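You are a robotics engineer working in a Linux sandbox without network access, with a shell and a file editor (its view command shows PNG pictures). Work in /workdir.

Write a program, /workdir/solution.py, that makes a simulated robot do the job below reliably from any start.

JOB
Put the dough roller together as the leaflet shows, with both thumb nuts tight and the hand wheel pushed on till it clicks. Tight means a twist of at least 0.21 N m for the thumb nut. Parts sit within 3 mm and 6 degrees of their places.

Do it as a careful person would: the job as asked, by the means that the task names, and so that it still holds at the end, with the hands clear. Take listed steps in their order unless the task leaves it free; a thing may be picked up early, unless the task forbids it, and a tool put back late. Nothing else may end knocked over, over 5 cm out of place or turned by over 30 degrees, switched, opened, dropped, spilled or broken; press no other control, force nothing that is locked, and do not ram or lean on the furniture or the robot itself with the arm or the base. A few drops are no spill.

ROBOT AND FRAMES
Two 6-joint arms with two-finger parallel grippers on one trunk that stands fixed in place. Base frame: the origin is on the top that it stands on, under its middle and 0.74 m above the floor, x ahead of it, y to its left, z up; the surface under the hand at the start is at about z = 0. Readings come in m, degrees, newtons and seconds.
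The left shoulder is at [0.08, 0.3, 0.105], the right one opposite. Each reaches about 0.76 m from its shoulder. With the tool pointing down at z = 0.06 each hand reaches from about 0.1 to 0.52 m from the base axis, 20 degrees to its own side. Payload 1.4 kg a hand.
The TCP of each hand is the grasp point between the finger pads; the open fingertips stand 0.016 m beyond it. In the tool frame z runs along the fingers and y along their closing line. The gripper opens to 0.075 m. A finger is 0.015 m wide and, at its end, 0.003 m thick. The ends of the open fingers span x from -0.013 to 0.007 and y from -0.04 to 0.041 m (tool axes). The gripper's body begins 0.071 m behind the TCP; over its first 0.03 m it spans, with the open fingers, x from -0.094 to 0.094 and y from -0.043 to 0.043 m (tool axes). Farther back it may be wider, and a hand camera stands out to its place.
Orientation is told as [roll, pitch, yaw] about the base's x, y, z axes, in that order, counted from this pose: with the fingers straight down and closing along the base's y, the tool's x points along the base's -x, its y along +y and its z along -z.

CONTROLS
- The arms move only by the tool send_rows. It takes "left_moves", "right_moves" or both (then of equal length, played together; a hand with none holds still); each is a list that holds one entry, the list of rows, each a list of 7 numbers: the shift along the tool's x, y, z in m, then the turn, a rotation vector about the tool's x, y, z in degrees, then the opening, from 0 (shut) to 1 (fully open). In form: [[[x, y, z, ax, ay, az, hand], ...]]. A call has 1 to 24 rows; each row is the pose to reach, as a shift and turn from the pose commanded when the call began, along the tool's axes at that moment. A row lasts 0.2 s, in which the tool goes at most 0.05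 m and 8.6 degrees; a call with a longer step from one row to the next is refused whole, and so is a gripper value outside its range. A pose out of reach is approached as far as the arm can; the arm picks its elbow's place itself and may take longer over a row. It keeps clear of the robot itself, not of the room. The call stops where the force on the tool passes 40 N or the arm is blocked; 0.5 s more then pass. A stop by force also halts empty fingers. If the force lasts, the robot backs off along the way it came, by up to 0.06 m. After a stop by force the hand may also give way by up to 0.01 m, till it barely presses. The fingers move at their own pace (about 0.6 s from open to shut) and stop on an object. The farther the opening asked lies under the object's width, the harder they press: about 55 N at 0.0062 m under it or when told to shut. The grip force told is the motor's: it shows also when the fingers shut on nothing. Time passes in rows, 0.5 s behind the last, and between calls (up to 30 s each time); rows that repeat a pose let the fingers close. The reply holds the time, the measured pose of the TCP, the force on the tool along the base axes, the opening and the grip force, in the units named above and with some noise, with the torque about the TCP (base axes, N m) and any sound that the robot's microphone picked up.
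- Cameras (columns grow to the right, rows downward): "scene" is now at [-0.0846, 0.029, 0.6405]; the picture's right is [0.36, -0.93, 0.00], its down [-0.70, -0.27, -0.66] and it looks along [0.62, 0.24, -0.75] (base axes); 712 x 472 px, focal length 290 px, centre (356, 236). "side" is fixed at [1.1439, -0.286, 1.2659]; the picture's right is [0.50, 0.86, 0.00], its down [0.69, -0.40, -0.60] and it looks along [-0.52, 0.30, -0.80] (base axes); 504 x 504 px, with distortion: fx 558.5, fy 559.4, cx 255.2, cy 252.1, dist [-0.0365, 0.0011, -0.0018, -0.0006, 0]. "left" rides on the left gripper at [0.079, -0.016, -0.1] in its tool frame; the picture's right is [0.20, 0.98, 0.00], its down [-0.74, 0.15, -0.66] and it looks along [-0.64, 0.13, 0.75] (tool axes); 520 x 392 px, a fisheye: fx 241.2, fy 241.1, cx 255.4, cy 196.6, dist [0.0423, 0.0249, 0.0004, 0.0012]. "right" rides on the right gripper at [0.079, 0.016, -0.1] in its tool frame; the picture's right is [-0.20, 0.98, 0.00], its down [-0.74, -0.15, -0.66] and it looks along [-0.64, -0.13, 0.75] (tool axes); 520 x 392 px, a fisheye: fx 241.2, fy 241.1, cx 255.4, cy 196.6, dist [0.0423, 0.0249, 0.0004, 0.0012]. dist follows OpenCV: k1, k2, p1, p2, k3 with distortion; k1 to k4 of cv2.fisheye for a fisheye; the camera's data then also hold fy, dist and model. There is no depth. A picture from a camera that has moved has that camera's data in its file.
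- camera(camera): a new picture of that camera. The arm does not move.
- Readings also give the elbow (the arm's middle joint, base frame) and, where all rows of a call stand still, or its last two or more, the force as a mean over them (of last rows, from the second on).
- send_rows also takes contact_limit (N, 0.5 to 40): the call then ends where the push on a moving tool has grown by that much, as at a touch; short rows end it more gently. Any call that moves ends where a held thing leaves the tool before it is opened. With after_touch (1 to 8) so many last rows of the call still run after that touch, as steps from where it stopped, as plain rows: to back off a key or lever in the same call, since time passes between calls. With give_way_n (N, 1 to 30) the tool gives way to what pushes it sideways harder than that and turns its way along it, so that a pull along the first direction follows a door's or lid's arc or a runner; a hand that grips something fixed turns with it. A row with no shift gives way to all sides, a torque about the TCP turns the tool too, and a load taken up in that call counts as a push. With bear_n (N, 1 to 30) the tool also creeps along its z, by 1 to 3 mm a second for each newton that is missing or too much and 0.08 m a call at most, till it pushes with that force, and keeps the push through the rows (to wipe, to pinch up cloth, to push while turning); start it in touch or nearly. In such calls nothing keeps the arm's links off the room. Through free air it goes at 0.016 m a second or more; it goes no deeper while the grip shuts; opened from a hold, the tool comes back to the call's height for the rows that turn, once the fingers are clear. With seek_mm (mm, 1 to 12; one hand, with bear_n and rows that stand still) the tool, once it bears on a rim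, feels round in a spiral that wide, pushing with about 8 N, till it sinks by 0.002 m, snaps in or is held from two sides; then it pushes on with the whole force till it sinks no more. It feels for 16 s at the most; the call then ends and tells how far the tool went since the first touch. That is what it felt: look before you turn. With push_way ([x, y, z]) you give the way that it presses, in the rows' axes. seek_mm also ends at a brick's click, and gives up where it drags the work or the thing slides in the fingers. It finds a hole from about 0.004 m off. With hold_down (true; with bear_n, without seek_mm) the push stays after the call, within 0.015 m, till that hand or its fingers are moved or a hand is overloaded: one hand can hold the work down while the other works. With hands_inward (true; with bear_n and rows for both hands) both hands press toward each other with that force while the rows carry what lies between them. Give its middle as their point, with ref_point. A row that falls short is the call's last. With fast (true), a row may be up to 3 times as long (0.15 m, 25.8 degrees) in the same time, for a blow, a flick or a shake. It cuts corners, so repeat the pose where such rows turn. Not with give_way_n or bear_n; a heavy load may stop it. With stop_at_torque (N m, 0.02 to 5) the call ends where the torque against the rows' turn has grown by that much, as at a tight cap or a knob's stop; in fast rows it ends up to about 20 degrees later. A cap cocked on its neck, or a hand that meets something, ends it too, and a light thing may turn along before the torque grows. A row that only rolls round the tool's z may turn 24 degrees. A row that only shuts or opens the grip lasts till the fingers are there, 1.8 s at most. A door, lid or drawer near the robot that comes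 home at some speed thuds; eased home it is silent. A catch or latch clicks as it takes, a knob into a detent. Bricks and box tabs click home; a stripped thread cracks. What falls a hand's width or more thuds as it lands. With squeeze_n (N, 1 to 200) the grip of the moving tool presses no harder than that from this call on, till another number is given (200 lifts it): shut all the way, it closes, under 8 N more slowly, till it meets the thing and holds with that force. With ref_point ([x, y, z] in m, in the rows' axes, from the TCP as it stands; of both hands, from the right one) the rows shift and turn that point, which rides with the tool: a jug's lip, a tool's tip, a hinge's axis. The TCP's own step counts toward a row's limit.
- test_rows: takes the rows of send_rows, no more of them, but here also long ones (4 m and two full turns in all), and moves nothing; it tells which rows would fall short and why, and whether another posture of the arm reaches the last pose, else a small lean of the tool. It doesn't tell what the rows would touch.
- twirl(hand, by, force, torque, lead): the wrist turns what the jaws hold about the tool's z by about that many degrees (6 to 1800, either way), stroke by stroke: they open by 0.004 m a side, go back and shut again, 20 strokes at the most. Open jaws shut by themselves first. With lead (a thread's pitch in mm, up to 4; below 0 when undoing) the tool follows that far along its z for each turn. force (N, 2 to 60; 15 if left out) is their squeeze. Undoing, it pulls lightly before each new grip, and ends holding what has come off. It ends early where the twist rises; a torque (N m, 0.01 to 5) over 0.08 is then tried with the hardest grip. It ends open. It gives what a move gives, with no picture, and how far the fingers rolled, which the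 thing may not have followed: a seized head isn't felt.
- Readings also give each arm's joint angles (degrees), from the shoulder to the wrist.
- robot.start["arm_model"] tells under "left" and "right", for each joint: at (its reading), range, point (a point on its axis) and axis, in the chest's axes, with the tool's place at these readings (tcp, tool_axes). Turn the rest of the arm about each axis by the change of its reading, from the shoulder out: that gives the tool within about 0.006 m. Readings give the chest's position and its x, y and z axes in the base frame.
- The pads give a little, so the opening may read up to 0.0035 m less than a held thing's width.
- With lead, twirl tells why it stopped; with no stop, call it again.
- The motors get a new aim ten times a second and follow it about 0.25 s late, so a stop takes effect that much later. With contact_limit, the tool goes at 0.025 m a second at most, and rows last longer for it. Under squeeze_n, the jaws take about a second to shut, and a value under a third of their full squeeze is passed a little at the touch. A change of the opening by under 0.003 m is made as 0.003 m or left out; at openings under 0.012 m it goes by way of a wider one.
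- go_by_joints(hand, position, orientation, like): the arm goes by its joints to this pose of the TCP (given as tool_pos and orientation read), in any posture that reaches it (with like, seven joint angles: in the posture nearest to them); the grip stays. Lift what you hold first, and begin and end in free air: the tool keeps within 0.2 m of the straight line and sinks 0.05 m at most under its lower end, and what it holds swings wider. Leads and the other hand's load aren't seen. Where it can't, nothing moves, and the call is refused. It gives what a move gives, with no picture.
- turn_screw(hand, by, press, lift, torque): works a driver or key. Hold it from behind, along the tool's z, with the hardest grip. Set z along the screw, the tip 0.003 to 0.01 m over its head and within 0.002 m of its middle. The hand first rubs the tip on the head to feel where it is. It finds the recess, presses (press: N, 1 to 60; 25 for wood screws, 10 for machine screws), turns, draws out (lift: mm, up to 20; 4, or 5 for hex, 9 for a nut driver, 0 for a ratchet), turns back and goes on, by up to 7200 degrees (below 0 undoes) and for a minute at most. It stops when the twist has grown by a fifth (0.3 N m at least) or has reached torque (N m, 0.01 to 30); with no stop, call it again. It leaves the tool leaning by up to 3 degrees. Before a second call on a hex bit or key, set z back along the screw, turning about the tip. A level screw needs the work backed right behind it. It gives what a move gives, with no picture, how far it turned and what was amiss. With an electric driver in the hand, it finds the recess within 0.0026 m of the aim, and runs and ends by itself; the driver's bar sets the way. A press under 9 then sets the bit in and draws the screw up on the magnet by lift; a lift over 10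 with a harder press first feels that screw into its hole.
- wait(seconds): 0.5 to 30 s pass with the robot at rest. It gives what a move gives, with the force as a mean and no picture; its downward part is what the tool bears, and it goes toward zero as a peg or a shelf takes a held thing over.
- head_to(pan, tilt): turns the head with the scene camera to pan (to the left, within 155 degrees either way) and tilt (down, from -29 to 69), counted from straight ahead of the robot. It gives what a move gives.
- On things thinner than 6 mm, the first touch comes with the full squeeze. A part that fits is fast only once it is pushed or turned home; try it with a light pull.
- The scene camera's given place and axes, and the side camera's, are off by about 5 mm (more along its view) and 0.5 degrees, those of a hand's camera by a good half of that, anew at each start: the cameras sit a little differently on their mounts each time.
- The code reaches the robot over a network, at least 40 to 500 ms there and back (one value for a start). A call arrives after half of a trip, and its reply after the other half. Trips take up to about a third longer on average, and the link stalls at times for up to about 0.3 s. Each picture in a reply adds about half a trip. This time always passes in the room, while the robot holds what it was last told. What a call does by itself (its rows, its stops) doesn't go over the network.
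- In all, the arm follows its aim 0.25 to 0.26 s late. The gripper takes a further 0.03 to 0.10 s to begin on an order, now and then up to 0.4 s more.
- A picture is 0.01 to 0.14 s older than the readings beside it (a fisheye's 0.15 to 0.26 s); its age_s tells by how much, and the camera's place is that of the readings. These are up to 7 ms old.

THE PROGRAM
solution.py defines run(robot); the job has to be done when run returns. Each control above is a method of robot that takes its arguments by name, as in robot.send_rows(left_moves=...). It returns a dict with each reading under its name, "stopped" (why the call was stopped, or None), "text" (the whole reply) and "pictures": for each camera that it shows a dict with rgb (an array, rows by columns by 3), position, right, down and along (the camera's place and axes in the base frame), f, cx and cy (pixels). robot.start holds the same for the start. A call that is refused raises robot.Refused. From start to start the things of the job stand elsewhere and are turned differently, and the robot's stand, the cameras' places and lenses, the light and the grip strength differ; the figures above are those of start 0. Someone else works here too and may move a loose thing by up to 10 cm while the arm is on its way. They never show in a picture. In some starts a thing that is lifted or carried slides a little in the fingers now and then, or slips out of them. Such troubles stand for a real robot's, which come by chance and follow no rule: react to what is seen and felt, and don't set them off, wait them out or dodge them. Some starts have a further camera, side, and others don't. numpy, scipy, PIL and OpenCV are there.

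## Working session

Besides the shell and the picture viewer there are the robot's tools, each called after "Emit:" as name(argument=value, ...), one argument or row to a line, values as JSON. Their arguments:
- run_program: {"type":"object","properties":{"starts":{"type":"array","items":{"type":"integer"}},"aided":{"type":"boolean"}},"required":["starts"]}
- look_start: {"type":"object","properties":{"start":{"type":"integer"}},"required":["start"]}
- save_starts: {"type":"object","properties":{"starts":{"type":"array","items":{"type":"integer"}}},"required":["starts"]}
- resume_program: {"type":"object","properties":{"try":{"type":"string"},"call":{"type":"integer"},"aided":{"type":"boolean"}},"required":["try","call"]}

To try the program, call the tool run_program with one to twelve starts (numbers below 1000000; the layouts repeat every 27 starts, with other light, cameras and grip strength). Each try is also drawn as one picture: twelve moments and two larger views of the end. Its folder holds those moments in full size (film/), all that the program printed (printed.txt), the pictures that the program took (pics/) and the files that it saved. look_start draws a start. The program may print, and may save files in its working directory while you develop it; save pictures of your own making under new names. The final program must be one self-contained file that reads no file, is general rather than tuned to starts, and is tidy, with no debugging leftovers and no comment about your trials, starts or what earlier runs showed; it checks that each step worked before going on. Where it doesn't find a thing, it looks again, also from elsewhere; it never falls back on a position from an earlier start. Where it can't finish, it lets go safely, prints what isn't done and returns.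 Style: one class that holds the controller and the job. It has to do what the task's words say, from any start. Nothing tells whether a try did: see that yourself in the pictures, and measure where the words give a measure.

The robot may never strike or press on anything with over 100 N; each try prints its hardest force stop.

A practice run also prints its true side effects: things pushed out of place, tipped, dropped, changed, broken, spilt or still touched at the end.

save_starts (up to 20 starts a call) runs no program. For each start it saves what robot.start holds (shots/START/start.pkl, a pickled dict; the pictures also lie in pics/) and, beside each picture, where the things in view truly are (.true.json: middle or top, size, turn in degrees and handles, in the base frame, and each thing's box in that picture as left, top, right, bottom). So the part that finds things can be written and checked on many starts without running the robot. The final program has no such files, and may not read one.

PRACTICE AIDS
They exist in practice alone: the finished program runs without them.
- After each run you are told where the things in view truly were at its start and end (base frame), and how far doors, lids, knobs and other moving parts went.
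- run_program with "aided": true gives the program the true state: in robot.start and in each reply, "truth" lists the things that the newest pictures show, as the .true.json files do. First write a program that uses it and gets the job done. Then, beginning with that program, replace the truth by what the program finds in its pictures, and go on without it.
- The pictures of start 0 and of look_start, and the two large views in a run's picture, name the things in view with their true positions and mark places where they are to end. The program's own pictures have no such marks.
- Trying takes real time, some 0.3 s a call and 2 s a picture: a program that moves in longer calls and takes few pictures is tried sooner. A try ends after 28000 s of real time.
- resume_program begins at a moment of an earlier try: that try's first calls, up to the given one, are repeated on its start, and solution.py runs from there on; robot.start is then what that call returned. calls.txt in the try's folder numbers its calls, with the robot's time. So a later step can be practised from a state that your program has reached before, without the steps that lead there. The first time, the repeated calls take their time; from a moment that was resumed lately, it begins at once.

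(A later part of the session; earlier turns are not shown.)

```bash
cd /workdir && cat src/e_hand.py src/f_control.py
```

```text
# ---------------------------------------------------------------- the hand's bulk, and ways to hold things

def hand_balls(side, width):
    """Rows of place (tool frame) and radius that fill the hand."""
    rows = [(x, y, -85.5, 14.5) for x, y in product(np.linspace(-80, -7, 6), np.linspace(-29, 29, 5))]
    for t in np.linspace(0, 1, 9):
        rows += [(-89 + 91 * t, y, -76, 5) for y in (-38, 38)] + [(x, -38 + 76 * t, -76, 5) for x in (-89, 2)]
    rows += [(-44, 0, z, 30) for z in (-120, -145)] + [(89, -18 * side, -112, 20)] + [(x, 0, -135, 14) for x in (0, 30, 60)]
    fingers = []
    for z, r in ((13.5, 2), (9, 2), (4.5, 2.2), (0, 2.4), (-6, 3), (-13, 3.8), (-22, 5.5), (-33, 8), (-46, 11), (-60, 12)):
        far = np.interp(-z, [-15.3, 2, 33, 58], [-6, -23, -58, -94])
        fingers += [(x, s * r, z, r) for x in np.linspace(7 - r, far + r, 6) for s in (-1, 1)]
    opening = np.vstack([np.zeros((len(rows), 4)), np.sign(fingers) * [0, 0.5, 0, 0]])
    return np.array(rows + fingers) / 1e3 + np.multiply.outer(width, opening)


def link_balls(points, axes):
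    """Balls along the upper arm, the forearm, the wrist and the motor that stands out from it."""
    balls, points = [], points + 0.078 * axes[..., 4:5, :] * (np.arange(6) == 5)[:, None]
    for first, radius, count in ((1, 0.045, 7), (2, 0.04, 8), (3, 0.04, 3), (4, 0.036, 3)):
        share = np.linspace(0, 1, count)[:, None]
        P = points[..., first, None, :] * (1 - share) + points[..., first + 1, None, :] * share
        balls.append(np.concatenate([P, 0 * P[..., :1] + radius], -1))
    return np.concatenate(balls, -2)


def room_for(P, radius, obstacles, enough=0.03):
    """The least distance of each set of balls from the obstacles, which are (shape, pose)."""
    radius, flat = np.broadcast_to(radius, P.shape[:-1]).ravel(), P.reshape(-1, 3).T.copy()
    room = np.full(len(radius), enough)
    for shape, T in obstacles:
        middle, half = apply(T, shape.centre), np.abs(T[:3, :3]) @ shape.extent + enough
        near = np.flatnonzero(flat[2] - radius < middle[2] + half[2])
        for k in (0, 1):
            near = near[np.abs(flat[k, near] - middle[k]) - radius[near] < half[k]]
        if len(near):
            room[near] = np.minimum(room[near], distance(shape, apply(inv(T), flat[:, near].T)) - radius[near])
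    return room.reshape(P.shape[:-1]).min(-1)


def room_at_bases(P, radius):
    """The least distance of each set of balls from the space that the robot keeps free round its arms' feet."""
    P = np.abs(np.stack([P[..., 0], np.abs(P[..., 1]), P[..., 2]], -1) - arm_base(1))
    foot, column = (norm(np.maximum(P - core, 0), axis=-1) for core in ([0.017, 0.091, 0.039], [0, 0, 0.13]))
    return (np.minimum(foot - 0.036, column - 0.07) - radius).min(-1)


TIP = np.array([0.001, 0, 0.012])


def holds(points, headings, leans, best_lean=None, tilts=(0,), tip=TIP):
    """Tool poses in a part's frame with the fingertips at these points (mm), and how awkward each is."""
    rows = np.array([(*p, h, lean, t) for p, h, lean, t in product(points, headings, leans, tilts)])
    R = Rotation.from_euler("ZXY", rows[:, [3, 5, 4]] * [1, 1, -1], degrees=True).as_matrix() @ DOWN
    slant = 0 if best_lean is None else rows[:, 4] - best_lean
    return pose(R, rows[:, :3] / 1e3 - R @ tip), (slant / 50) ** 2 + (rows[:, 5] / 40) ** 2 + (rows[:, 1] / 45) ** 2


def handling(grasps, width, entry, turns, above=None, fall=0, loose=0, span=0, way=Z, mass=0.0, turn_cost=0.0,
             skews=(0,), tilts=(0,), tolerance=(0.6, 0.6, 2.5, 2, 2, 1.5), vague=1.6):
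    """How a kind of part is held (`width`) and where it begins to engage (`entry`, along `way` from its seat).

    `turns` are the ways round in which it may go in, `fall` is how far it may slide home by itself, and `loose`
    how far from home it then stays. It engages `span` to either side of its middle. In a tight place the fingers
    may come askew or tilted, since they right the part as they close. `vague` is how far its sighted place may be off."""
    return Record(grasps=grasps[0], cost=grasps[1], width=(width + np.zeros(len(grasps[0]))) / 1e3, entry=entry / 1e3, above=(above or entry + 28) / 1e3,
                  fall=fall / 1e3, loose=loose / 1e3, ends=np.outer([-span, span], Y) / 1e3, way=way, mass=mass, turns=turns,
                  turn_cost=turn_cost + np.zeros(len(turns)), skews=list(product(skews, tilts)), tolerance=variance(*tolerance), vague=vague / 1e3)


def or_else(usual, spare):
    return np.concatenate([usual[0], spare[0]]), np.r_[usual[1], spare[1] + 4]


def block_holds(height, leans, best_lean=10):
    """Grasps across a block's width, or else along one of its flanges; and their widths."""
    grasps = or_else(holds([(0, 0, height)], (0, 180), leans, best_lean),
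                     holds([(0, -9, height), (0, 9, height)], (90, 270), leans, best_lean))
    return grasps, np.abs(grasps[0][:, :2, 1]) @ [40.8, 25.4]


LEANS, HALF_TURN = range(-45, 51, 5), turned(Z, [0, 180])
NUT_RIM = (0, 0, 12)
LOWER_AXIS = SLOT_FLOOR + BRASS_HEIGHT
UPPER_AXIS = LOWER_AXIS + BLUE_HEIGHT - 0.2
BLOCK = dict(turns=HALF_TURN, skews=(0, 15, -15, 30, -30), tilts=(0, 10, -10, 20, -20))
ROLLER = dict(grasps=holds([(0, 0, 0)], (-90, 90), LEANS, -15, range(-30, 31, 10), 0 * TIP), width=44, entry=9, span=CHEEK,
              mass=0.68, turns=turned(Y, range(-40, 41, 10)), turn_cost=(np.arange(-40, 41, 10) / 35) ** 2,
              tolerance=(0.8, 0.8, 2.5, 0.7, 6, 0.5))
HANDLING = {
    "bearing": handling(*block_holds(11, LEANS), entry=POST_TOP - SLOT_FLOOR, fall=45, mass=0.13, **BLOCK),
    "block": handling(*block_holds(30, LEANS), entry=POST_TOP - LOWER_AXIS, fall=20, mass=0.04, **BLOCK),
    "cap": handling(*block_holds(16, LEANS), entry=POST_TOP - UPPER_AXIS, fall=15, mass=0.13, **BLOCK),
    "drive roller": handling(above=POST_TOP - LOWER_AXIS + 20, **ROLLER),
    "upper roller": handling(above=POST_TOP - UPPER_AXIS + 25, **ROLLER),
    "bridge": handling(holds([(0, y, 13) for y in (0, 25, -25, 55, -55)], (-90, 90), LEANS, -15), 22, STUD_TOP - POST_TOP,
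                       (turned(Y, [0, -4, -8])[:, None] @ HALF_TURN).reshape(-1, 4, 4), fall=6, span=CHEEK, mass=0.27,
                       turn_cost=np.repeat([0, 1.5, 4], 2), skews=(0, 15, -15, 30, -30), tolerance=(0.4, 0.4, 2, 0.7, 2, 0.2)),
    "nut": handling(holds([NUT_RIM], range(0, 360, 20), range(0, 57, 4), 20), 31, STUD_TOP - NUT_SEAT,
                    turned(Z, range(0, 360, 20)), loose=7.5, tilts=(0, 15, -15), vague=3.6),
    "plate": handling(holds([(0, y, 7) for y in (0, 20, -20, 45, -45, 70, -70)], (-90, 90), LEANS, -15), 55,
                      REST_PIN_TOP - REST_TOP, (turned(Y, [0, 5, -2.5, -5])[:, None] @ HALF_TURN).reshape(-1, 4, 4), above=29, fall=9,
                      span=PLATE_Y, mass=0.08, turn_cost=np.repeat([0, 0.3, 0.1, 0.3], 2), skews=(0, 8, -8, 15, -15),
                      tilts=(0, 10, -10, 20, -20), tolerance=(0.5, 0.5, 2, 1, 2, 0.3)),
    "wheel": handling(or_else(holds([(-29, 0, 5)], (0,), range(10, 61, 5), 25), holds([(0, -26, 29)], (-90, 90), LEANS, 0, (0, 20, -20))),
                      16, 18, turned(Y, range(-40, 41, 10)), way=-Y, mass=0.19),
}

PLACES, HEADINGS = np.array(list(product(np.arange(0.12, 0.5, 0.04), np.arange(-0.3, 0.7, 0.04), [0]))), turned(Z, np.arange(16) * 22.5)
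VANTAGES = holds([(x, y, z) for x, y in ((0, 0), (-50, 0), (0, 50), (0, -50), (50, 0)) for z in (55, 85, 120)],
                 range(0, 360, 30), (-20, 0, 20, 40), 0, (0, 25, -25, 45, -45))[0]

# Ways to hold a block that has to be tipped over: from all round.
TIPPING = {kind: handling(*block_holds(1e3 * SHAPES[kind].centre[2], range(-180, 180, 9), None), 0, [], skews=(0, 15, -15), tilts=(0, 20, -20))
           for kind in BLOCKS}

# Ways to hold the bridge by its end, to swing it round on the table.
BRIDGE_END = np.concatenate([holds([(x, CHEEK, 6)], [heading], range(0, 46, 5))[0] for x, heading in ((-27, 0), (27, 180))])

# Look-alikes are sought together, and large things first.
ROLLERS, BUSHES = ("drive roller", "upper roller"), ("bearing", "cap")
STANDS = {"drive roller": "cradle", "upper roller": "cradle", "wheel": "stand"}
FAMILIES = [ROLLERS, ("wheel",), ("plate",), ("bridge",), ("block",), BUSHES, ("nut",)]


def lie_of(thing):
    """The way of resting on the table that is nearest to how a thing lies."""
    return max(LIES[thing.kind], key=lambda lie: lie[2, :3] @ thing.pose[2, :3])


def family_of(kind):
    return next(family for family in FAMILIES if kind in family)


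# The leaflet's steps: a kind of part, and its seats in the frame.
STEPS = [(kind, [shift(np.array(seat) / 1e3) for seat in seats]) for kind, seats in (
    ("bearing", [(0, s * CHEEK, SLOT_FLOOR) for s in (1, -1)]),
    ("drive roller", [(0, 0, LOWER_AXIS)]),
    ("block", [(0, s * CHEEK, LOWER_AXIS) for s in (1, -1)]),
    ("upper roller", [(0, 0, UPPER_AXIS)]),
    ("cap", [(0, s * CHEEK, UPPER_AXIS) for s in (1, -1)]),
    ("bridge", [(0, 0, POST_TOP)]),
    ("nut", [(STUD, s * CHEEK, NUT_SEAT) for s in (1, -1)]),
    ("plate", [(s * PLATE_X, 0, REST_TOP) for s in (1, -1)]),
    ("wheel", [(0, -147, LOWER_AXIS)]))]


# ---------------------------------------------------------------- the controller and the job

PLAY = rad([0.5, 1.1, 1.0, 1.2, 1.1, 0.8])          # how far a joint's aim must lead before friction lets it go
SCATTER = rad([0.15, 0.2, 0.3, 0.15, 0.1, 0.1])     # how exactly a joint then stops
STIFFNESS = np.array([80.0, 80, 80, 10, 10, 10])    # N m per radian
STEADY = np.r_[rad([1.5, 1.2, 1.2, 3.5, 2, 2]), 0.006, 0.006]   # how far an arm's joints and its foot may be off
PASSING = np.r_[[0.0015] * 3, rad([0.35] * 3)]                  # and its tool on top of that, anew in each posture
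LIFT, UNFOLD = np.array([0.0, -1, 0, 0, 0, 0]), np.array([0.0, 0, -1, 0, 0, 0])
TOUCH, GRIP_PLAY, NARROW, MARGIN, HOVER = 0.0015, 0.0035, 0.012, 0.025, 0.045
STROKE_STEP = 7.0                                   # degrees between the grasps round a nut
TWIST, WRIST_DRAG = 0.45, 0.25                      # N m: what a nut is given, and what friction adds to the reading


class Assembler:
    def __init__(self, robot):
        self.robot = robot
        self.arms = [Record(name=name, side=side, held=None, failed=[], looked=[], opening=FULL_OPENING, lead=np.array([-PLAY, PLAY]),
                            error=np.zeros(14), doubt=np.diag(np.r_[STEADY, PASSING] ** 2), sighted=np.zeros(6))
                     for name, side in (("left", 1), ("right", -1))]
        self.things, self.fitted, self.fixtures, self.mistaken = [], [], [], []
        self.frame, self.built, self.places, self.upset = None, SHAPES["frame"], PLACES, set()
        self.snapped = self.blocked = False
        self.take(robot.start)

    # ------------------------------------------------------------ where the arms are
    # A posture holds the joints as the motors read them. `error` is what the cameras show them to be off by.

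    def take(self, reply):
        self.reply = reply
        self.snapped |= "snap" in reply.get("text", "")
        for arm in self.arms:
            R = Rotation.from_euler("xyz", reply[arm.name + "_orientation"], degrees=True).as_matrix() @ DOWN
            arm.q, arm.width = inverse(arm.side, pose(R, reply[arm.name + "_tool_pos"])), reply[arm.name + "_width"]

    def tool(self, arm, q=None):
        T = forward(arm.side, (arm.q if q is None else q) + arm.error[:6])[0]
        return shift([*arm.error[6:8], 0]) @ T @ twist(arm.error[8:])

    def posture(self, arm, T):
        return inverse(arm.side, shift([*-arm.error[6:8], 0]) @ T @ twist(-arm.error[8:])) - arm.error[:6]

    def motion(self, arm, point, q=None):
        """How each joint moves and turns a point that rides with the tool."""
        return jacobian(arm.side, (arm.q if q is None else q) + arm.error[:6], point - [*arm.error[6:8], 0])

    def balls(self, arm, q, width):
        T, points, axes = forward(arm.side, q + arm.error[:6])
        hand = hand_balls(arm.side, width)
        P = apply(T @ twist(arm.error[8:]), hand[..., :3])
        hand = np.concatenate([P, 0 * P[..., :1] + hand[..., 3:]], -1)
        return np.concatenate([hand, link_balls(points, axes)], -2) + [*arm.error[6:8], 0, 0]

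    def obstacles(self, without=None):
        return self.fixtures + [(SHAPES[t.kind], t.pose) for t in self.things + self.fitted
                                if t is not without and not any(t is arm.held for arm in self.arms)]

    def room(self, arm, q, width, without=None, floor=-0.006):
        """For each posture, how far the arm and what it holds stay from everything else."""
        balls, hand = self.balls(arm, q, width), hand_balls(arm.side, width)
        T, points, axes = forward(arm.side, q)
        rooms = [((points[..., 4, :] - points[..., 0, :]) * np.cross(axes[..., 1, :], Z)).sum(-1) - 0.06,
                 room_at_bases(apply(T, hand[..., :3]), hand[..., 3])]
        if arm.held and arm.held is not without:
            P, links = SHAPES[arm.held.kind].P, link_balls(points, axes)[..., :10, None, :]
            P = apply(self.tool(arm, q) @ arm.held.grip, P[::len(P) // 250 + 1])
            rooms += [room_at_bases(P, -0.02), (norm(P[..., None, ::3, :] - links[..., :3], axis=-1) - links[..., 3]).min((-1, -2))]
            balls = np.concatenate([balls, np.concatenate([P, 0 * P[..., :1]], -1)], -2)
        rooms.append(room_for(balls[..., :3], balls[..., 3], self.obstacles(without)))
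        return np.minimum(np.min(rooms, 0), (balls[..., 2] - balls[..., 3]).min(-1) - floor)

    # ------------------------------------------------------------ moving

    def bend(self, arm, q, force, point):
        """How far the aim must lie beyond a posture for this force at a point."""
        return np.asarray(force) @ self.motion(arm, point, q)[:3] / STIFFNESS

    def sag(self, arm, q):
        if not arm.held:
            return 0 * q
        return self.bend(arm, q, 9.8 * HANDLING[arm.held.kind].mass * Z, (self.tool(arm, q) @ arm.held.grip)[:3, 3])

    def rest(self, arm, q):
        """The aim at which no joint wants to leave a posture."""
        return q + arm.lead.mean(0) + self.sag(arm, q)

    def anchor(self, arm):
        """Sets the aim anew where the arm stands, or just above if that is refused, since rows count from the aim."""
        for lift in np.arange(0, 0.2, 0.02):
            arm.aim = np.clip(self.rest(arm, arm.q) + lift * (LIFT + UNFOLD), LOW + 0.01, HIGH - 0.01)
            T = forward(arm.side, arm.aim)[0]
            with suppress(self.robot.Refused):
                return self.take(self.robot.go_by_joints(
                    hand=arm.name, position=T[:3, 3].tolist(), like=list(self.reply[arm.name + "_joint angles"]),
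                    orientation=Rotation.from_matrix(T[:3, :3] @ DOWN).as_euler("xyz", degrees=True).tolist()))
        raise RuntimeError(f"the {arm.name} arm is stuck")

    def play(self, arm, aims, pace=1.0, **options):
        """Leads the arm's aim through these joint angles. False if something stopped it."""
        rows = [arm.aim]
        for aim in np.clip(aims, LOW + 0.002, HIGH - 0.002):
            T = forward(arm.side, np.linspace(rows[-1], aim, 9))[0]
            steps = gap(T[:-1], T[1:])
            count = 8 * max(norm(steps[:, :3], axis=1).max() / 0.047, norm(steps[:, 3:], axis=1).max() / rad(8.2),
                            np.abs(aim - rows[-1]).max() / rad(80)) / pace
            rows += list(np.linspace(rows[-1], aim, int(count) + 2)[1:])
        for first in range(1, len(rows), 24):
            part = np.array(rows[first - 1:first + 24])
            T = forward(arm.side, part)[0]
            steps = gap(np.eye(4), inv(T[0]) @ T[1:])
            moves = np.column_stack([steps[:, :3], np.degrees(steps[:, 3:]), [arm.opening / FULL_OPENING] * len(steps)])
            self.take(self.robot.send_rows(**{arm.name + "_moves": [moves.tolist()]}, **options))
            arm.aim, self.blocked = part[-1], bool(self.reply["stopped"])
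            stopped = self.blocked or "out of reach" in self.reply["text"]
            for each in self.arms if stopped else ():
                self.anchor(each)
            self.mind_grip(arm)
            if stopped:
                return False
        return True

    def mind_grip(self, arm):
        """Breaks off what is being done if the fingers no longer have their part."""
        if arm.held and arm.width < arm.held.width - GRIP_PLAY:
            arm.held.pose = self.tool(arm) @ arm.held.grip
            self.lose(arm.held)
            arm.held = None
            raise InterruptedError("a part was lost")

    def follow(self, arm, path, pace=1.0, pause=0, relax=True, free=True):
        """Goes through postures, leading each joint by its play, and relaxes at the end."""
        aims, last, way = [], arm.q, np.zeros(6)
        for q in path:
            before, way = way, np.where(np.abs(q - last) > rad(0.03), np.sign(q - last), 0)
            lead = arm.lead.mean(0) + way * (arm.lead[1] - arm.lead[0]) / 2
            if (way != before).any() and (pause or not aims):
                aims.append(last + lead + self.sag(arm, last))
            aims += [q + lead + self.sag(arm, q)] * (1 + pause)
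            last, run = q, np.abs(q - last)
        aims += [aims[-1]] * (3 - pause) + [self.rest(arm, last)] * relax
        arrived = self.play(arm, aims, pace)
        if arrived and free:
            miss = np.clip(last - arm.q, -0.025, 0.025) * (run > rad(0.6)) * (0.2 if run.max() < rad(25) else 0.07)
            arm.lead = np.clip(arm.lead + miss * [1 + (way < 0), 1 + (way > 0)], [-2.6 * PLAY, 0.1 * PLAY], [-0.1 * PLAY, 2.6 * PLAY])
        return arrived

    def glide(self, arm, T, pace=0.5, **options):
        """Takes the tool straight to a pose."""
        start = self.tool(arm)
        path = self.posture(arm, between(start, T, int(norm(T[:3, 3] - start[:3, 3]) / 0.02) + 1))
        return self.follow(arm, path, pace, **options)

    def trim(self, arm, T, point, tolerance, tries=3):
        """Brings the tool to a pose with as few joints as will do. `point` (tool frame) is what has to be right.

        Friction allows no small steps, so a joint takes a run-up for them. True if the tool had to be moved."""
        scale = 1 / np.sqrt(np.diag(tolerance))
        for done in range(tries):
            here = self.tool(arm) @ shift(point)
            miss = gap(here, T @ shift(point)) * scale
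            J, options = self.motion(arm, here[:3, 3]) * scale[:, None], []
            for used in np.array(list(product((False, True), repeat=6))):
                change = np.zeros(6)
                change[used] = np.linalg.solve(J[:, used].T @ J[:, used] + 400 * np.eye(used.sum()), J[:, used].T @ miss)
                change = np.clip(arm.q + change, LOW + 0.02, HIGH - 0.02) * used - arm.q * used
                options.append((norm(miss - J @ change) ** 2 + norm(J * SCATTER * used) ** 2 + 0.5 * used.any(), change))
            change = min(options, key=lambda option: option[0])[1]
            if np.abs(miss).max() < 1 or not change.any():
                return done > 0
            run_up = -np.sign(change) * rad(0.8) * (np.abs(change) < rad(0.7))
            if not self.follow(arm, [arm.q + run_up] * int(run_up.any()) + [arm.q + change], pause=1):
                break
        return True

    def route(self, arm, goal):
        """Postures that lead to the goal clear of everything: straight, over the top, or by a detour."""
        start, random, floors = arm.q, np.random.default_rng(0), np.array([[0], [0.04]])
        ends = self.room(arm, np.array([start, goal]), arm.opening, floor=floors)
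        ups = [(q, LIFT if q[1] > 0.15 or q[2] < 1.1 else UNFOLD) for q in (start, goal)]

        def shortfall(path):
            q = np.vstack([np.linspace(a, b, int(np.abs(b - a).max() / 0.025) + 2) for a, b in zip([start] + path, path)])
            P = self.tool(arm, q)[:, :3, 3]
            gone = np.r_[0, np.cumsum(norm(np.diff(P, axis=0), axis=1))]
            need = np.minimum(MARGIN, np.minimum(ends[:, :1] + 0.15 * gone, ends[:, 1:] + 0.15 * (gone[-1] - gone)) - 0.002)
            return (need - self.room(arm, q, arm.opening, floor=floors)).max()

        def routes():
            yield [goal]
            for lifts in sorted(product(range(5), repeat=2), key=sum)[1:]:
                yield [q + rad(10) * lift * up for (q, up), lift in zip(ups, lifts) if lift] + [goal]
            for lift, tuck in product((0.05, 0.3), ([-40, 115, 85], [-65, 110, 85])):
                first, second = (np.r_[q[0], rad(tuck), q[4:]] for q in (start, goal))
                yield [start + lift * LIFT, first, second, goal + lift * LIFT, goal]
            for _ in range(150):
                via = [q + random.uniform(5, 35) * rad(up + random.normal(size=6) * [0.3, 0.2, 0.5, 0.7, 0.5, 0.7]) for q, up in ups]
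                yield [np.clip(q, LOW + 0.05, HIGH - 0.05) for q in via] + [goal]

        best = (np.inf, None)
        for count, path in enumerate(routes()):
            best = min(best, (shortfall(path), path), key=lambda option: option[0])
            if best[0] <= (0.003 if count > 28 else 0):
                break
        return best[1]

    def back_off(self, arm):
        """Moves the arm a little, to where it has the most room."""
        steps = rad(5) * np.array(list(product([0], *[(-2, -1, 0, 1, 2)] * 3, [0], [0])))
        ways = np.clip(arm.q + np.multiply.outer([0.3, 1], steps), LOW + 0.03, HIGH - 0.03)
        room = self.room(arm, ways, arm.opening).sum(0) - 0.01 * norm(steps, axis=1)
        self.follow(arm, [ways[1, room.argmax()]])

    def move(self, arm, goal):
        """Goes to a posture by a free route. False if it doesn't get there."""
        for _ in range(3):
            if np.abs(arm.q - goal).max() > 0.06 and not self.follow(arm, self.route(arm, np.clip(goal, LOW, HIGH)), pause=1):
                if self.blocked:
                    return False
                if np.abs(arm.q - goal).max() < 0.15:
                    break
                self.back_off(arm)
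        return np.abs(arm.q - goal).max() < 0.15

    def travel(self, arm, goal):
        """The same, once the other arm is out of the way."""
        other = self.arms[arm is self.arms[0]]
        aside = other.q[0] * other.side > 1.2 and self.tool(other)[2, 3] > 0.18
        return (aside or self.move(other, rad([100 * other.side, 20, 62, 80, 0, 0]))) and self.move(arm, goal)

    def parked(self, arm, heading=75):
        return rad([heading * arm.side, -15, 95, 82, 0, 0])

    def set_fingers(self, arm, opening):
        arm.opening = min(opening, FULL_OPENING)
        self.play(arm, [arm.aim] * 2)

    def relax(self, arm):
        self.play(arm, [self.rest(arm, arm.q)])

    def rise(self, arm, height, way=Z):
        """Moves the tool straight up, or as nearly so as the joints allow."""
        if not self.glide(arm, shift(height * way) @ self.tool(arm)):
            self.follow(arm, [arm.q + LIFT * height / 0.4], 0.5)

    # ------------------------------------------------------------ looking

    def look(self, arm):
        return self.hand_view(arm, self.robot.camera(camera=arm.name)["pictures"][arm.name])

    def hand_view(self, arm, picture):
        view = view_of(picture)
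        hide_hand(view, arm.side, arm.width, arm.mount)
        view.pose, view.tints = self.tool(arm) @ arm.mount, tints_of(view)
        return view

    def look_round(self, pan, tilt):
        self.take(self.robot.head_to(pan=pan, tilt=tilt))
        return self.robot.camera(camera="scene")["pictures"]["scene"]

    def scene_view(self, picture):
        view = view_of(picture)
        for arm in self.arms:
            hide_balls(view, self.balls(arm, arm.q, arm.width))
        view.tints = tints_of(view)
        return view

    def screens(self, arm, view, without):
        """What may hide a thing in this view, in the camera's frame."""
        eye = inv(view.pose)
        screens = [(shape, eye @ T) for shape, T in self.obstacles() if T is not without and shape is not SHAPES["leaflet"]]
        return screens + ([(SHAPES[arm.held.kind], inv(arm.mount) @ arm.held.grip)] if arm and arm.held else [])

    def sight(self, arm, view, shape, T, doubt, enough):
        """Fits a thing that stands at about T, and learns from it how far the arm's readings are off."""
        keep = np.r_[[1] * 8, [np.exp(-4 * norm(arm.q - arm.sighted) ** 2)] * 6]
        arm.doubt = np.outer(keep, keep) * arm.doubt + np.diag((1.1 - keep ** 2) * np.r_[0.03 * STEADY, PASSING] ** 2)
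        arm.error, arm.sighted = keep * arm.error, arm.q
        view.pose = self.tool(arm) @ arm.mount
        steady = np.kron(np.eye(2), T[:3, :3].T) @ np.column_stack([self.motion(arm, T[:3, 3]), np.eye(6)[:, :2]])
        H = -np.hstack([steady, adjoint(inv(T) @ self.tool(arm))])
        expected, spread = inv(view.pose) @ T, H @ arm.doubt @ H.T + doubt
        found = seek(view, shape, expected, spread, self.screens(arm, view, T))
        if found.quality < enough or found.support < 25:
            return None
        gain = arm.doubt @ H.T @ np.linalg.inv(spread)
        arm.error = arm.error + gain @ gap(np.eye(4), inv(expected) @ found.pose)
        arm.doubt = arm.doubt - gain @ (spread - np.linalg.inv(found.information + np.linalg.inv(spread))) @ gain.T
        view.pose = self.tool(arm) @ arm.mount
        return view.pose @ found.pose

    def sight_frame(self, arm, view):
        self.sight(arm, view, self.built, self.frame, variance(0.05, 0.05, 0.05, 0.01, 0.01, 0.01), 0.55)

    def sight_held(self, arm, view):
        """Finds how the held part sits in the fingers."""
        close = Record(**vars(view) | {"free": view.whole, "sees": lambda P: past_fingers(apply(arm.mount, P), arm.mount[:3, 3], arm.width)})
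        others, carry = [(other, inv(view.pose) @ T) for other, T in self.obstacles()], adjoint(inv(arm.held.grip))
        found = seek(close, SHAPES[arm.held.kind], inv(arm.mount) @ arm.held.grip, carry @ variance(2.5, 1, 2.5, 1.5, 4, 1.5) @ carry.T, others)
        if found.quality > 0.53:
            arm.held.grip = arm.mount @ found.pose

    def outlook(self, arm, tools, point, thing):
        """How steeply the hand's camera looks down on a point from each tool pose: a sine, or -1 if something is in between."""
        rays = (tools @ arm.mount)[:, :3, 3] - point
        P = apply(inv(tools), point[None])[:, 0]
        right, down, along = apply(inv(arm.mount), P).T
        clear = past_fingers(P, arm.mount[:3, 3], FULL_OPENING) & (np.abs(right) < 1.2 * along) & (np.abs(down + 0.17 * along) < 0.6 * along)
        for shape, T in self.obstacles(thing):
            clear &= ray_hits(shape, apply(inv(T), point), rays @ T[:3, :3]).min(1) > 1
        return np.where(clear, unit(rays)[:, 2], -1)

    def look_at(self, thing):
        """Takes a hand to where its camera has a good view of a thing's place. Gives that arm."""
        point = apply(thing.pose, SHAPES[thing.kind].centre) + 0.015 * Z
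        tools, merits = shift(point) @ VANTAGES, []
        for arm in self.arms:
            far = norm((tools @ arm.mount)[:, :3, 3] - point, axis=1)
            outlook = 5 * self.outlook(arm, tools, point, thing) - 15 * far - 3 * likeness(tools, arm.looked)
            few = np.argsort(-outlook - self.ease(arm, tools))[:300]
            merit = outlook[few] + self.merit(arm, tools[few], FULL_OPENING, None, -0.012)
            merits.append((merit.max(), arm, tools[few[merit.argmax()]]))
        merit, arm, tool = max(merits, key=lambda way: way[0])
        if np.isfinite(merit):
            arm.opening = FULL_OPENING
            self.travel(arm, self.posture(arm, tool))
            arm.looked.append(tool)
        return arm
```

```bash
cd /workdir && cat src/g_job.py
```

```text
    # ------------------------------------------------------------ finding the parts

    def open_table(self, P, nearest=0.07):
        """Which places may hold a further loose part."""
        free = room_for(P[:, None] * [1, 1, 0] + 0.004 * Z, 0.0, self.obstacles()) > 0
        reach = np.min([norm((P - arm_base(arm.side))[:, :2], axis=1) for arm in self.arms], 0)
        for shape, T in self.fixtures:
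            if shape is SHAPES["leaflet"]:
                free &= (apply(inv(T), P)[:, 0] < 0) | (np.abs(apply(inv(T), P)[:, 1]) > 0.212)
        return free & (reach > nearest) & (reach < 0.8)

    def free_places(self):
        return self.places[self.open_table(self.places, 0.18)]

    def forget(self, thing):
        self.things = [t for t in self.things if t is not thing]

    def lose(self, thing):
        """Forgets a part that may have fallen over."""
        self.forget(thing)
        self.upset.add(family_of(thing.kind))

    def missing(self, family):
        return sum(len(seats) for kind, seats in STEPS if kind in family) - sum(t.kind in family for t in self.things + self.fitted)

    def identify(self, view, kind, T):
        """Whether this kind or its look-alike stands at a pose, and which way round. The kind is None if the view doesn't tell."""
        family, across = family_of(kind), np.linspace(-1, 1, 21)[:, None, None]
        if len(family) == 1 or abs(T[2, 2]) < 0.7:
            return kind, T
        if family == ROLLERS:
            gear = 0.021 * (np.sin(across) * X + np.cos(across) * Z) + 0.1385 * Y
            ends = [read(view, T @ turn, gear) for turn in HALF_TURN]
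            dark = [end.tints[BLACK] - end.colour[:, 0].mean() / 200 if end.seen else -0.3 for end in ends]
            if abs(dark[0] - dark[1]) < 0.15:
                return None, T
            T = T @ HALF_TURN[np.argmax(dark)]
            line = read(view, T, 0.013 * across * X + np.outer([-0.144, -0.148, -0.152], Y))
        else:
            T = T if T[2, 2] > 0 else T @ FLIPS[kind]
            line = read(view, T, 0.0095 * across * X + np.outer([-0.004, 0, 0.004], Y) + 0.02 * Z)
        colour, close = line.colour / (line.colour[:, 0].mean() + 25), norm((T - view.pose)[:3, 3]) < 0.25 and family != ROLLERS
        striped = norm(np.ptp(colour, axis=0)) > 0.25 and norm(np.diff(colour, 2, axis=0), axis=1).max() > 0.08 * close
        wanted = [kind for kind in family if kind in ROLLERS and self.missing([kind]) > 0]
        return family[1 - striped] if line.seen else wanted[0] if len(wanted) == 1 else None, T

    def beside_frame(self, view):
        view = Record(**vars(view) | {"free": view.free.copy()})
        for solid in SHAPES["frame"].solids[1:]:
            hide(view, apply(inv(view.pose) @ self.frame, solid.mid + solid.half * CORNERS), 1)
        return view

    def sightings(self, view, family, centre, radius):
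        """Where a view shows parts of a family: pose, quality, and whether the part has fallen over or onto something."""
        standing = spot(self.beside_frame(view), family[0], centre, radius, len(family) * 2 + 2, self.open_table)
        found = [(f.pose, f.quality, False) for f in standing if f.quality > 0.65 and f.colour > 0.5]
        if family in self.upset:
            fallen = spot_fallen(view, family[0], centre, radius, self.obstacles(), (self.built, self.frame))
            found += [(f.pose, f.quality - 0.05, True) for f in fallen if f.quality > 0.7 and f.colour > 0.42]
            found.sort(key=lambda sighting: -sighting[1])
        return found

    def survey(self, view, centre=np.array([0.3, 0.1, 0]), radius=0.7):
        """Adds the loose parts that this view shows and that aren't known yet."""
        for family in FAMILIES:
            if self.missing(family) <= 0:
                continue
            shape = SHAPES[family[0]]
            for T, quality, fallen in self.sightings(view, family, centre, radius):
                sight, middle = (view.pose - T)[:3, 3], apply(T, shape.centre)
                close = norm(sight) < 0.24 and unit(sight)[2] > 0.7
                others = [(SHAPES[t.kind], t.pose) for t in self.things + self.fitted if t.kind in family] if fallen else self.obstacles()
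                taken = room_for(middle + (0.35 if fallen else 1) * (apply(T, shape.P[::10]) - middle), 0.0, others) < 0.002
                known = any(kind in family and norm(place - middle) < 0.025 for kind, place in self.mistaken)
                if self.missing(family) > 0 and not taken and (close or view.fisheye and quality > 0.77 or not known):
                    kind, T = self.identify(view if fallen else self.beside_frame(view), family[0], T)
                    if kind:
                        T = T if fallen else planar(*T[:2, 3], yaw_of(T)) @ RESTS[kind]
                        self.things.append(Record(kind=kind, pose=T, fallen=fallen, home=None, sure=close or not fallen and kind not in BLOCKS))

    def find_leaflet(self, view):
        if all(shape is not SHAPES["leaflet"] for shape, _ in self.fixtures):
            for found in spot(view, "leaflet", apply(self.frame, [0.15, 0.15, 0]), 0.15, 4):
                T = inv(self.frame) @ found.pose
                if found.quality > 0.63 and abs(yaw_of(T)) < 0.25 and T[0, 3] > 0.1:
                    self.fixtures.append((SHAPES["leaflet"], found.pose))
                    return

    def find_tins(self, view):
        for T in spot_tins(view, np.arange(0.15, 0.85, 0.008), np.arange(-0.75, -0.1, 0.008)):
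            if all(shape is not SHAPES["tin"] or norm((T - known)[:3, 3]) > 0.05 for shape, known in self.fixtures):
                self.fixtures.append((SHAPES["tin"], T))

    def search(self, kinds):
        """Looks about, with the head and then with the hands, till all loose parts of these kinds are known."""
        left, right = self.arms
        for pan, heading in ((-35, 145), (15, 145), (35, -80)):
            if self.missing(kinds) > 0:
                self.travel(right, rad([-130, 20, 62, 80, 0, 0]))
                self.travel(left, rad([heading, 45, 25, 80, 0, 0]))
                view = self.scene_view(self.look_round(pan, 55))
                self.find_leaflet(view)
                self.find_tins(view)
                self.survey(view)
        for arm, heading in ((left, -40), (right, 20), (left, 45), (right, 65), (left, -85), (left, 0), (left, 85), (right, -10)):
            if self.missing(kinds) > 0:
                self.travel(arm, self.parked(arm, heading * arm.side))
                self.survey(self.look(arm))

    def overviews(self, arm, P, floor, random):
        """Random postures that keep the hand above a height, and how well each shows each of these points."""
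        q = rad(random.uniform([-35, -30, 30, 20, -45, -110], [35, 50, 130, 84, 45, 110], (1200, 6)))
        q[:, 0] = np.clip(q[:, 0] + np.arctan2(*(P.mean(0) - arm_base(arm.side))[1::-1]), -2, 2)
        q = q[self.room(arm, q, FULL_OPENING, floor=-1) > MARGIN]
        q = q[self.tool(arm, q)[:, 2, 3] > floor]
        tools = self.tool(arm, q)
        far = norm((tools @ arm.mount)[:, None, :3, 3] - P, axis=-1)
        return q, ramp(np.transpose([self.outlook(arm, tools, point, None) for point in P]), 0, 0.8) * ramp(far, 0.6, 0.2)

    def hunt(self, thing):
        """Looks from above for a part that is no longer where it was, each time at what has been seen least."""
        random, centre = np.random.default_rng(len(self.mistaken)), thing.pose[:3, 3] * [1, 1, 0]
        P = centre + random.normal(size=(50, 3)) * np.outer(np.linspace(0.01, 0.1, 50), X + Y)
        P, unseen = P + np.outer(relief(P, self.obstacles()) + 0.012, Z), np.ones(len(P))
        floor = 0.225 if norm(centre - self.frame[:3, 3]) < 0.25 else 0.11
        views = [(arm, q, seen) for arm in self.arms for q, seen in zip(*self.overviews(arm, P, floor, random))]
        for _ in range(5):
            if views and self.missing(family_of(thing.kind)) > 0:
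                arm, q, seen = max(views, key=lambda view: view[2] @ unseen)
                views = [view for view in views if view[0] is not arm or norm(view[1] - q) > 0.6]
                unseen, arm.opening = unseen * (1 - 0.9 * seen), FULL_OPENING
                self.travel(arm, q)
                view = self.look(arm)
                self.sight_frame(arm, view)
                self.survey(view, centre, 0.25)

    def confirm(self, arm, thing):
        """Finds a loose part anew with a hand's camera; it may have been moved, or mistaken."""
        view, shape, level = self.look(arm), SHAPES[thing.kind], np.kron(np.eye(2), thing.pose[:3, :3].T)
        tilt = 0.04 / shape.extent.max()
        doubt = level @ variance(7, 7, 1, tilt, tilt, 5) @ level.T + thing.fallen * leeway(shape)
        if thing.fallen:
            self.sight_frame(arm, view)
        seen = self.sight(arm, view, shape, thing.pose, doubt, 0.65 if thing.kind in BLOCKS else 0.58)
        self.forget(thing)
        if seen is None:
            self.mistaken.append((thing.kind, apply(thing.pose, shape.centre)))
            return False
        thing.pose = seen
        if not thing.sure:
            kind, T = self.identify(view, thing.kind, seen)
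            if kind:
                thing.kind, thing.pose, thing.sure = kind, T, True
        self.things.append(thing)
        return True

    # ------------------------------------------------------------ planning

    def ease(self, arm, tools):
        """How well each tool pose suits the arm: 0 at best, less where it has failed, -inf if it can't be reached."""
        q = self.posture(arm, tools)
        slack = np.minimum(q - LOW, HIGH - q).min(-1)
        return np.where(slack > rad(2), -1.5 * ramp(slack, rad(11), rad(2)) ** 2 - 3 * likeness(tools, arm.failed), -np.inf)

    def merit(self, arm, tools, width, thing, grace=0.0):
        """The same, with the room round the hand."""
        merit = self.ease(arm, tools)
        able = np.isfinite(merit)
        if able.any():
            room = self.room(arm, self.posture(arm, tools[able]), np.broadcast_to(width, able.shape)[able], thing) + grace
            merit[able] += np.where(room > -TOUCH, -2 * ramp(room, 0.01, TOUCH) ** 2 - 3 * ramp(room, TOUCH, -TOUCH), -np.inf)
        return merit

    def taking(self, arm, thing, how, T, skews=((0, 0),)):
        """For each grasp of a part that stands at T: its merit, the tool's pose in the part's frame, and the opening."""
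        tips, shape, ways = shift(apply(how.grasps, TIP[None])[:, 0]), SHAPES[thing.kind], []
        for skew, tilt in skews:
            tools = tips @ pose(rot(rad(skew) * T[2, :3]) @ rot(rad(tilt) * X)) @ inv(tips) @ how.grasps
            gape = np.minimum(how.width + 0.016 + 0.0004 * abs(skew), FULL_OPENING)
            merit = sum(self.merit(arm, shift(rise * Z) @ T @ tools, gape, thing) for rise in (0, HOVER)) / 2
            ways.append((merit - np.hypot(skew, 1.5 * tilt) / 15, tools, gape))
        merit, tools, gapes = map(np.array, zip(*ways))
        best, hand = (merit.argmax(0), np.arange(len(tips))), hand_balls(arm.side, how.width + 0.016)
        clash = room_for(apply(how.grasps, hand[..., :3]), hand[..., 3], [(shape, np.eye(4))]) < 0.004
        blind = ramp(self.outlook(arm, shift(HOVER * Z) @ T @ tools[best], apply(T, tips[0, :3, 3]), thing), 0.6, -1)
        return Record(merit=np.where(clash, -np.inf, merit.max(0) - 1.5 * blind), tools=tools[best], gapes=gapes[best])

    def release(self, arm, thing, seats, grasps, width):
        """How far short of its seat a part has to be let go with these grasps, and the merit of that."""
        how = HANDLING[thing.kind]
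        falls = np.arange(0, how.fall + 1e-6, 0.003)
        merit = np.array([self.merit(arm, self.frame @ shift(fall * how.way) @ seats @ grasps, width + 0.004, thing) - 25 * fall
                          for fall in falls])
        return falls[merit.argmax(0)], merit.max(0)

    def giving(self, arm, thing, seat):
        """For each grasp, the best way round to put the part in, and its merit."""
        how = HANDLING[thing.kind]
        seats = seat @ how.turns
        above = self.frame @ shift((how.above - 0.01) * how.way) @ seats[:, None] @ how.grasps
        merit = self.ease(arm, above) - how.turn_cost[:, None]
        turn, grasp = np.nonzero(merit >= np.maximum(np.sort(merit, 0)[-min(4, len(seats))], -99))
        merit[:] = -np.inf
        if len(turn):
            merit[turn, grasp] = (self.merit(arm, above[turn, grasp], how.width[grasp], thing) - how.turn_cost[turn]
                                  + self.release(arm, thing, seats[turn], how.grasps[grasp], how.width[grasp])[1])
        stretch = max(norm((apply(self.frame, seat[:3, 3]) - arm_base(arm.side))[:2]) - 0.49, 0)
        return seats[merit.argmax(0)], merit.max(0) - how.cost - stretch * (50 if thing.kind == "nut" else 15)

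    def moving(self, thing, righting):
        """A plan to lay a part down at a roomy place: as it lies, or a quarter turn nearer to upright."""
        how, lies, gives = TIPPING.get(thing.kind, HANDLING[thing.kind]), lie_of(thing), []
        if righting:
            lies = LIES[thing.kind][1:5] if thing.pose[2, 2] < -0.5 else LIES[thing.kind][0]
        P = self.free_places()
        room = room_for(P[:, None], 0.0, self.obstacles(thing), 0.12)
        for arm in self.arms:
            place = P[np.argmax(room - 0.4 * np.abs(norm(P - arm_base(arm.side), axis=1) - 0.3))]
            stops = (shift(place) @ HEADINGS[:, None] @ lies).reshape(-1, 4, 4)
            merit = self.merit(arm, stops[:, None] @ how.grasps, how.width + 0.016, thing)
            if righting:
                merit += merit[:, how.grasps[:, 2, 2] < -0.6].max(1, keepdims=True)
            gives.append((stops[merit.argmax(0)], merit.max(0) - how.cost / 4))
        return Record(**vars(self.plan(thing, how, gives)) | {"last": False})

    def reach(self, thing):
        """The merit of the best grasp of a part."""
        how = HANDLING[thing.kind] if lie_of(thing)[2, 2] > 0.5 else TIPPING[thing.kind]
        return max((self.taking(arm, thing, how, thing.pose, how.skews).merit - how.cost / 4).max() for arm in self.arms)

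    def clearing(self, thing, reach):
        """A plan to move away a neighbour that makes a part hard to reach, if there is one."""
        for other in sorted(self.things, key=lambda t: norm((t.pose - thing.pose)[:3, 3]))[1:4]:
            self.forget(other)
            gain = self.reach(thing) - max(reach, -6)
            self.things.append(other)
            if gain > 1 and other.kind not in STANDS:
                plan = self.moving(other, False)
                if plan.merit > max(reach, -6):
                    return plan

    def stops(self, thing, lies):
        """The poses in which a part can be laid on the table in one of these ways, and the room round each."""
        stops, P = (shift(self.free_places()[:, None]) @ lies).reshape(-1, 4, 4), SHAPES[thing.kind].P
        room = room_for(apply(stops, P[::len(P) // 40]), 0.0, self.obstacles(thing), 0.04)
        return stops[room > 0.025], room[room > 0.025]

    def plan(self, thing, how, gives):
        """The best way to take a part: straight to its goal, or first to a place on the table from where it can be."""
        takes = [self.taking(arm, thing, how, thing.pose) for arm in self.arms]
        if max((take.merit - how.cost / 4).max() for take in takes) < -1.5:
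            takes = [self.taking(arm, thing, how, thing.pose, how.skews) for arm in self.arms]

        def choose(merits, bonus=0.0, stop=None):
            k, n = np.unravel_index(np.argmax(merits), np.shape(merits))
            return Record(merit=np.max(merits) + bonus, arm=self.arms[k], thing=thing, grasp=how.grasps[n], width=how.width[n],
                          tool=takes[k].tools[n], gape=takes[k].gapes[n], goal=gives[k][0][n] if stop is None else stop,
                          last=stop is None, reach=max((take.merit - how.cost / 4).max() for take in takes))

        best = choose([take.merit + give for take, (_, give) in zip(takes, gives)])
        if best.merit > max(give.max() for _, give in gives) - 1.5 or thing.kind == "wheel":
            return best
        headings = HEADINGS[:8] if how is HANDLING[thing.kind] and thing.kind in PERIODS else HEADINGS
        stops, room = self.stops(thing, headings @ lie_of(thing))

        def rated(merits):
            return np.array([[self.ease(arm, stops @ how.grasps[n]) + merit[n] for n in np.argsort(-merit)[:12]]
                             for arm, merit in zip(self.arms, merits)]).max((0, 1))

        firsts, seconds = [take.merit - how.cost / 4 for take in takes], [give for _, give in gives]
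        rough = rated(firsts) + rated(seconds) + 20 * room - norm(stops[:, :3, 3] - self.frame[:3, 3] + 0.15 * X, axis=1)
        for stop in stops[np.argsort(-rough)[:12 * np.isfinite(rough).any()]]:
            there = np.array([self.taking(arm, thing, how, stop).merit for arm in self.arms])
            plan = choose(there + firsts, (there + seconds).max() - 1.5, stop)
            best = plan if plan.merit > best.merit + 0.1 else best
        return best

    def slides(self, thing):
        """A part can be pushed by a side, and the bridge swung by an end. Gives the part's path, tool poses and the opening."""
        for face, slant in product(range(0, 360, 90), (0, 25, -25)):
            inward, way = turned(Z, [face, face + slant])[:, :3, 0]
            ray = 0.008 * Z - np.outer(np.arange(0, 0.15, 0.001), inward)
            beside = ray[np.argmax(distance(SHAPES[thing.kind], apply(inv(lie_of(thing)), ray)) > 0.017)]
            yield shift(np.outer([0.02, 0.04, 0.065], way)), holds([1e3 * beside], range(0, 360, 30), (0, 20, 40), 0, (0, 20, -20))[0], NARROW
        for end, angle in product(HALF_TURN, (-10, 10)) if thing.kind == "bridge" else ():
            pivot = end @ shift(-CHEEK / 1e3 * Y)
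            yield pivot @ turned(Z, angle * np.arange(1, 4)) @ inv(pivot), end @ BRIDGE_END, 0.04

    def shoves(self, thing):
        """Ways to slide a part to a better place: merit, arm, opening, and the tool's first and last pose in the part's frame."""
        lie = lie_of(thing)
        how, ground = HANDLING[thing.kind] if lie[2, 2] > 0.5 else TIPPING[thing.kind], thing.pose @ inv(lie)
        for path, grasps, gape in self.slides(thing):
            places = ground @ path @ lie
            if room_for(apply(places, SHAPES[thing.kind].P[::10]) + 0.008 * thing.fallen * Z, 0.0, self.obstacles(thing)).min() < 0.004:
                continue
            reach = min(norm(places[-1, :3, 3] - arm_base(arm.side)) for arm in self.arms)
            gain = max(-4, *(self.taking(arm, thing, how, places[-1]).merit.max() for arm in self.arms)) - 20 * abs(reach - 0.35)
            slant = np.abs(unit(path[-1, :2, 3])).min()
            tools = ground @ np.array([shift(HOVER * Z), np.eye(4), path[-1]])[:, None] @ grasps
            for arm in self.arms:
                merit = self.merit(arm, tools, gape, thing).min(0) + 2 * (tools[1, :, :3, 2] @ -Z)
                yield merit.max() + gain - slant, arm, gape, *inv(thing.pose) @ tools[1:, merit.argmax()]
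```

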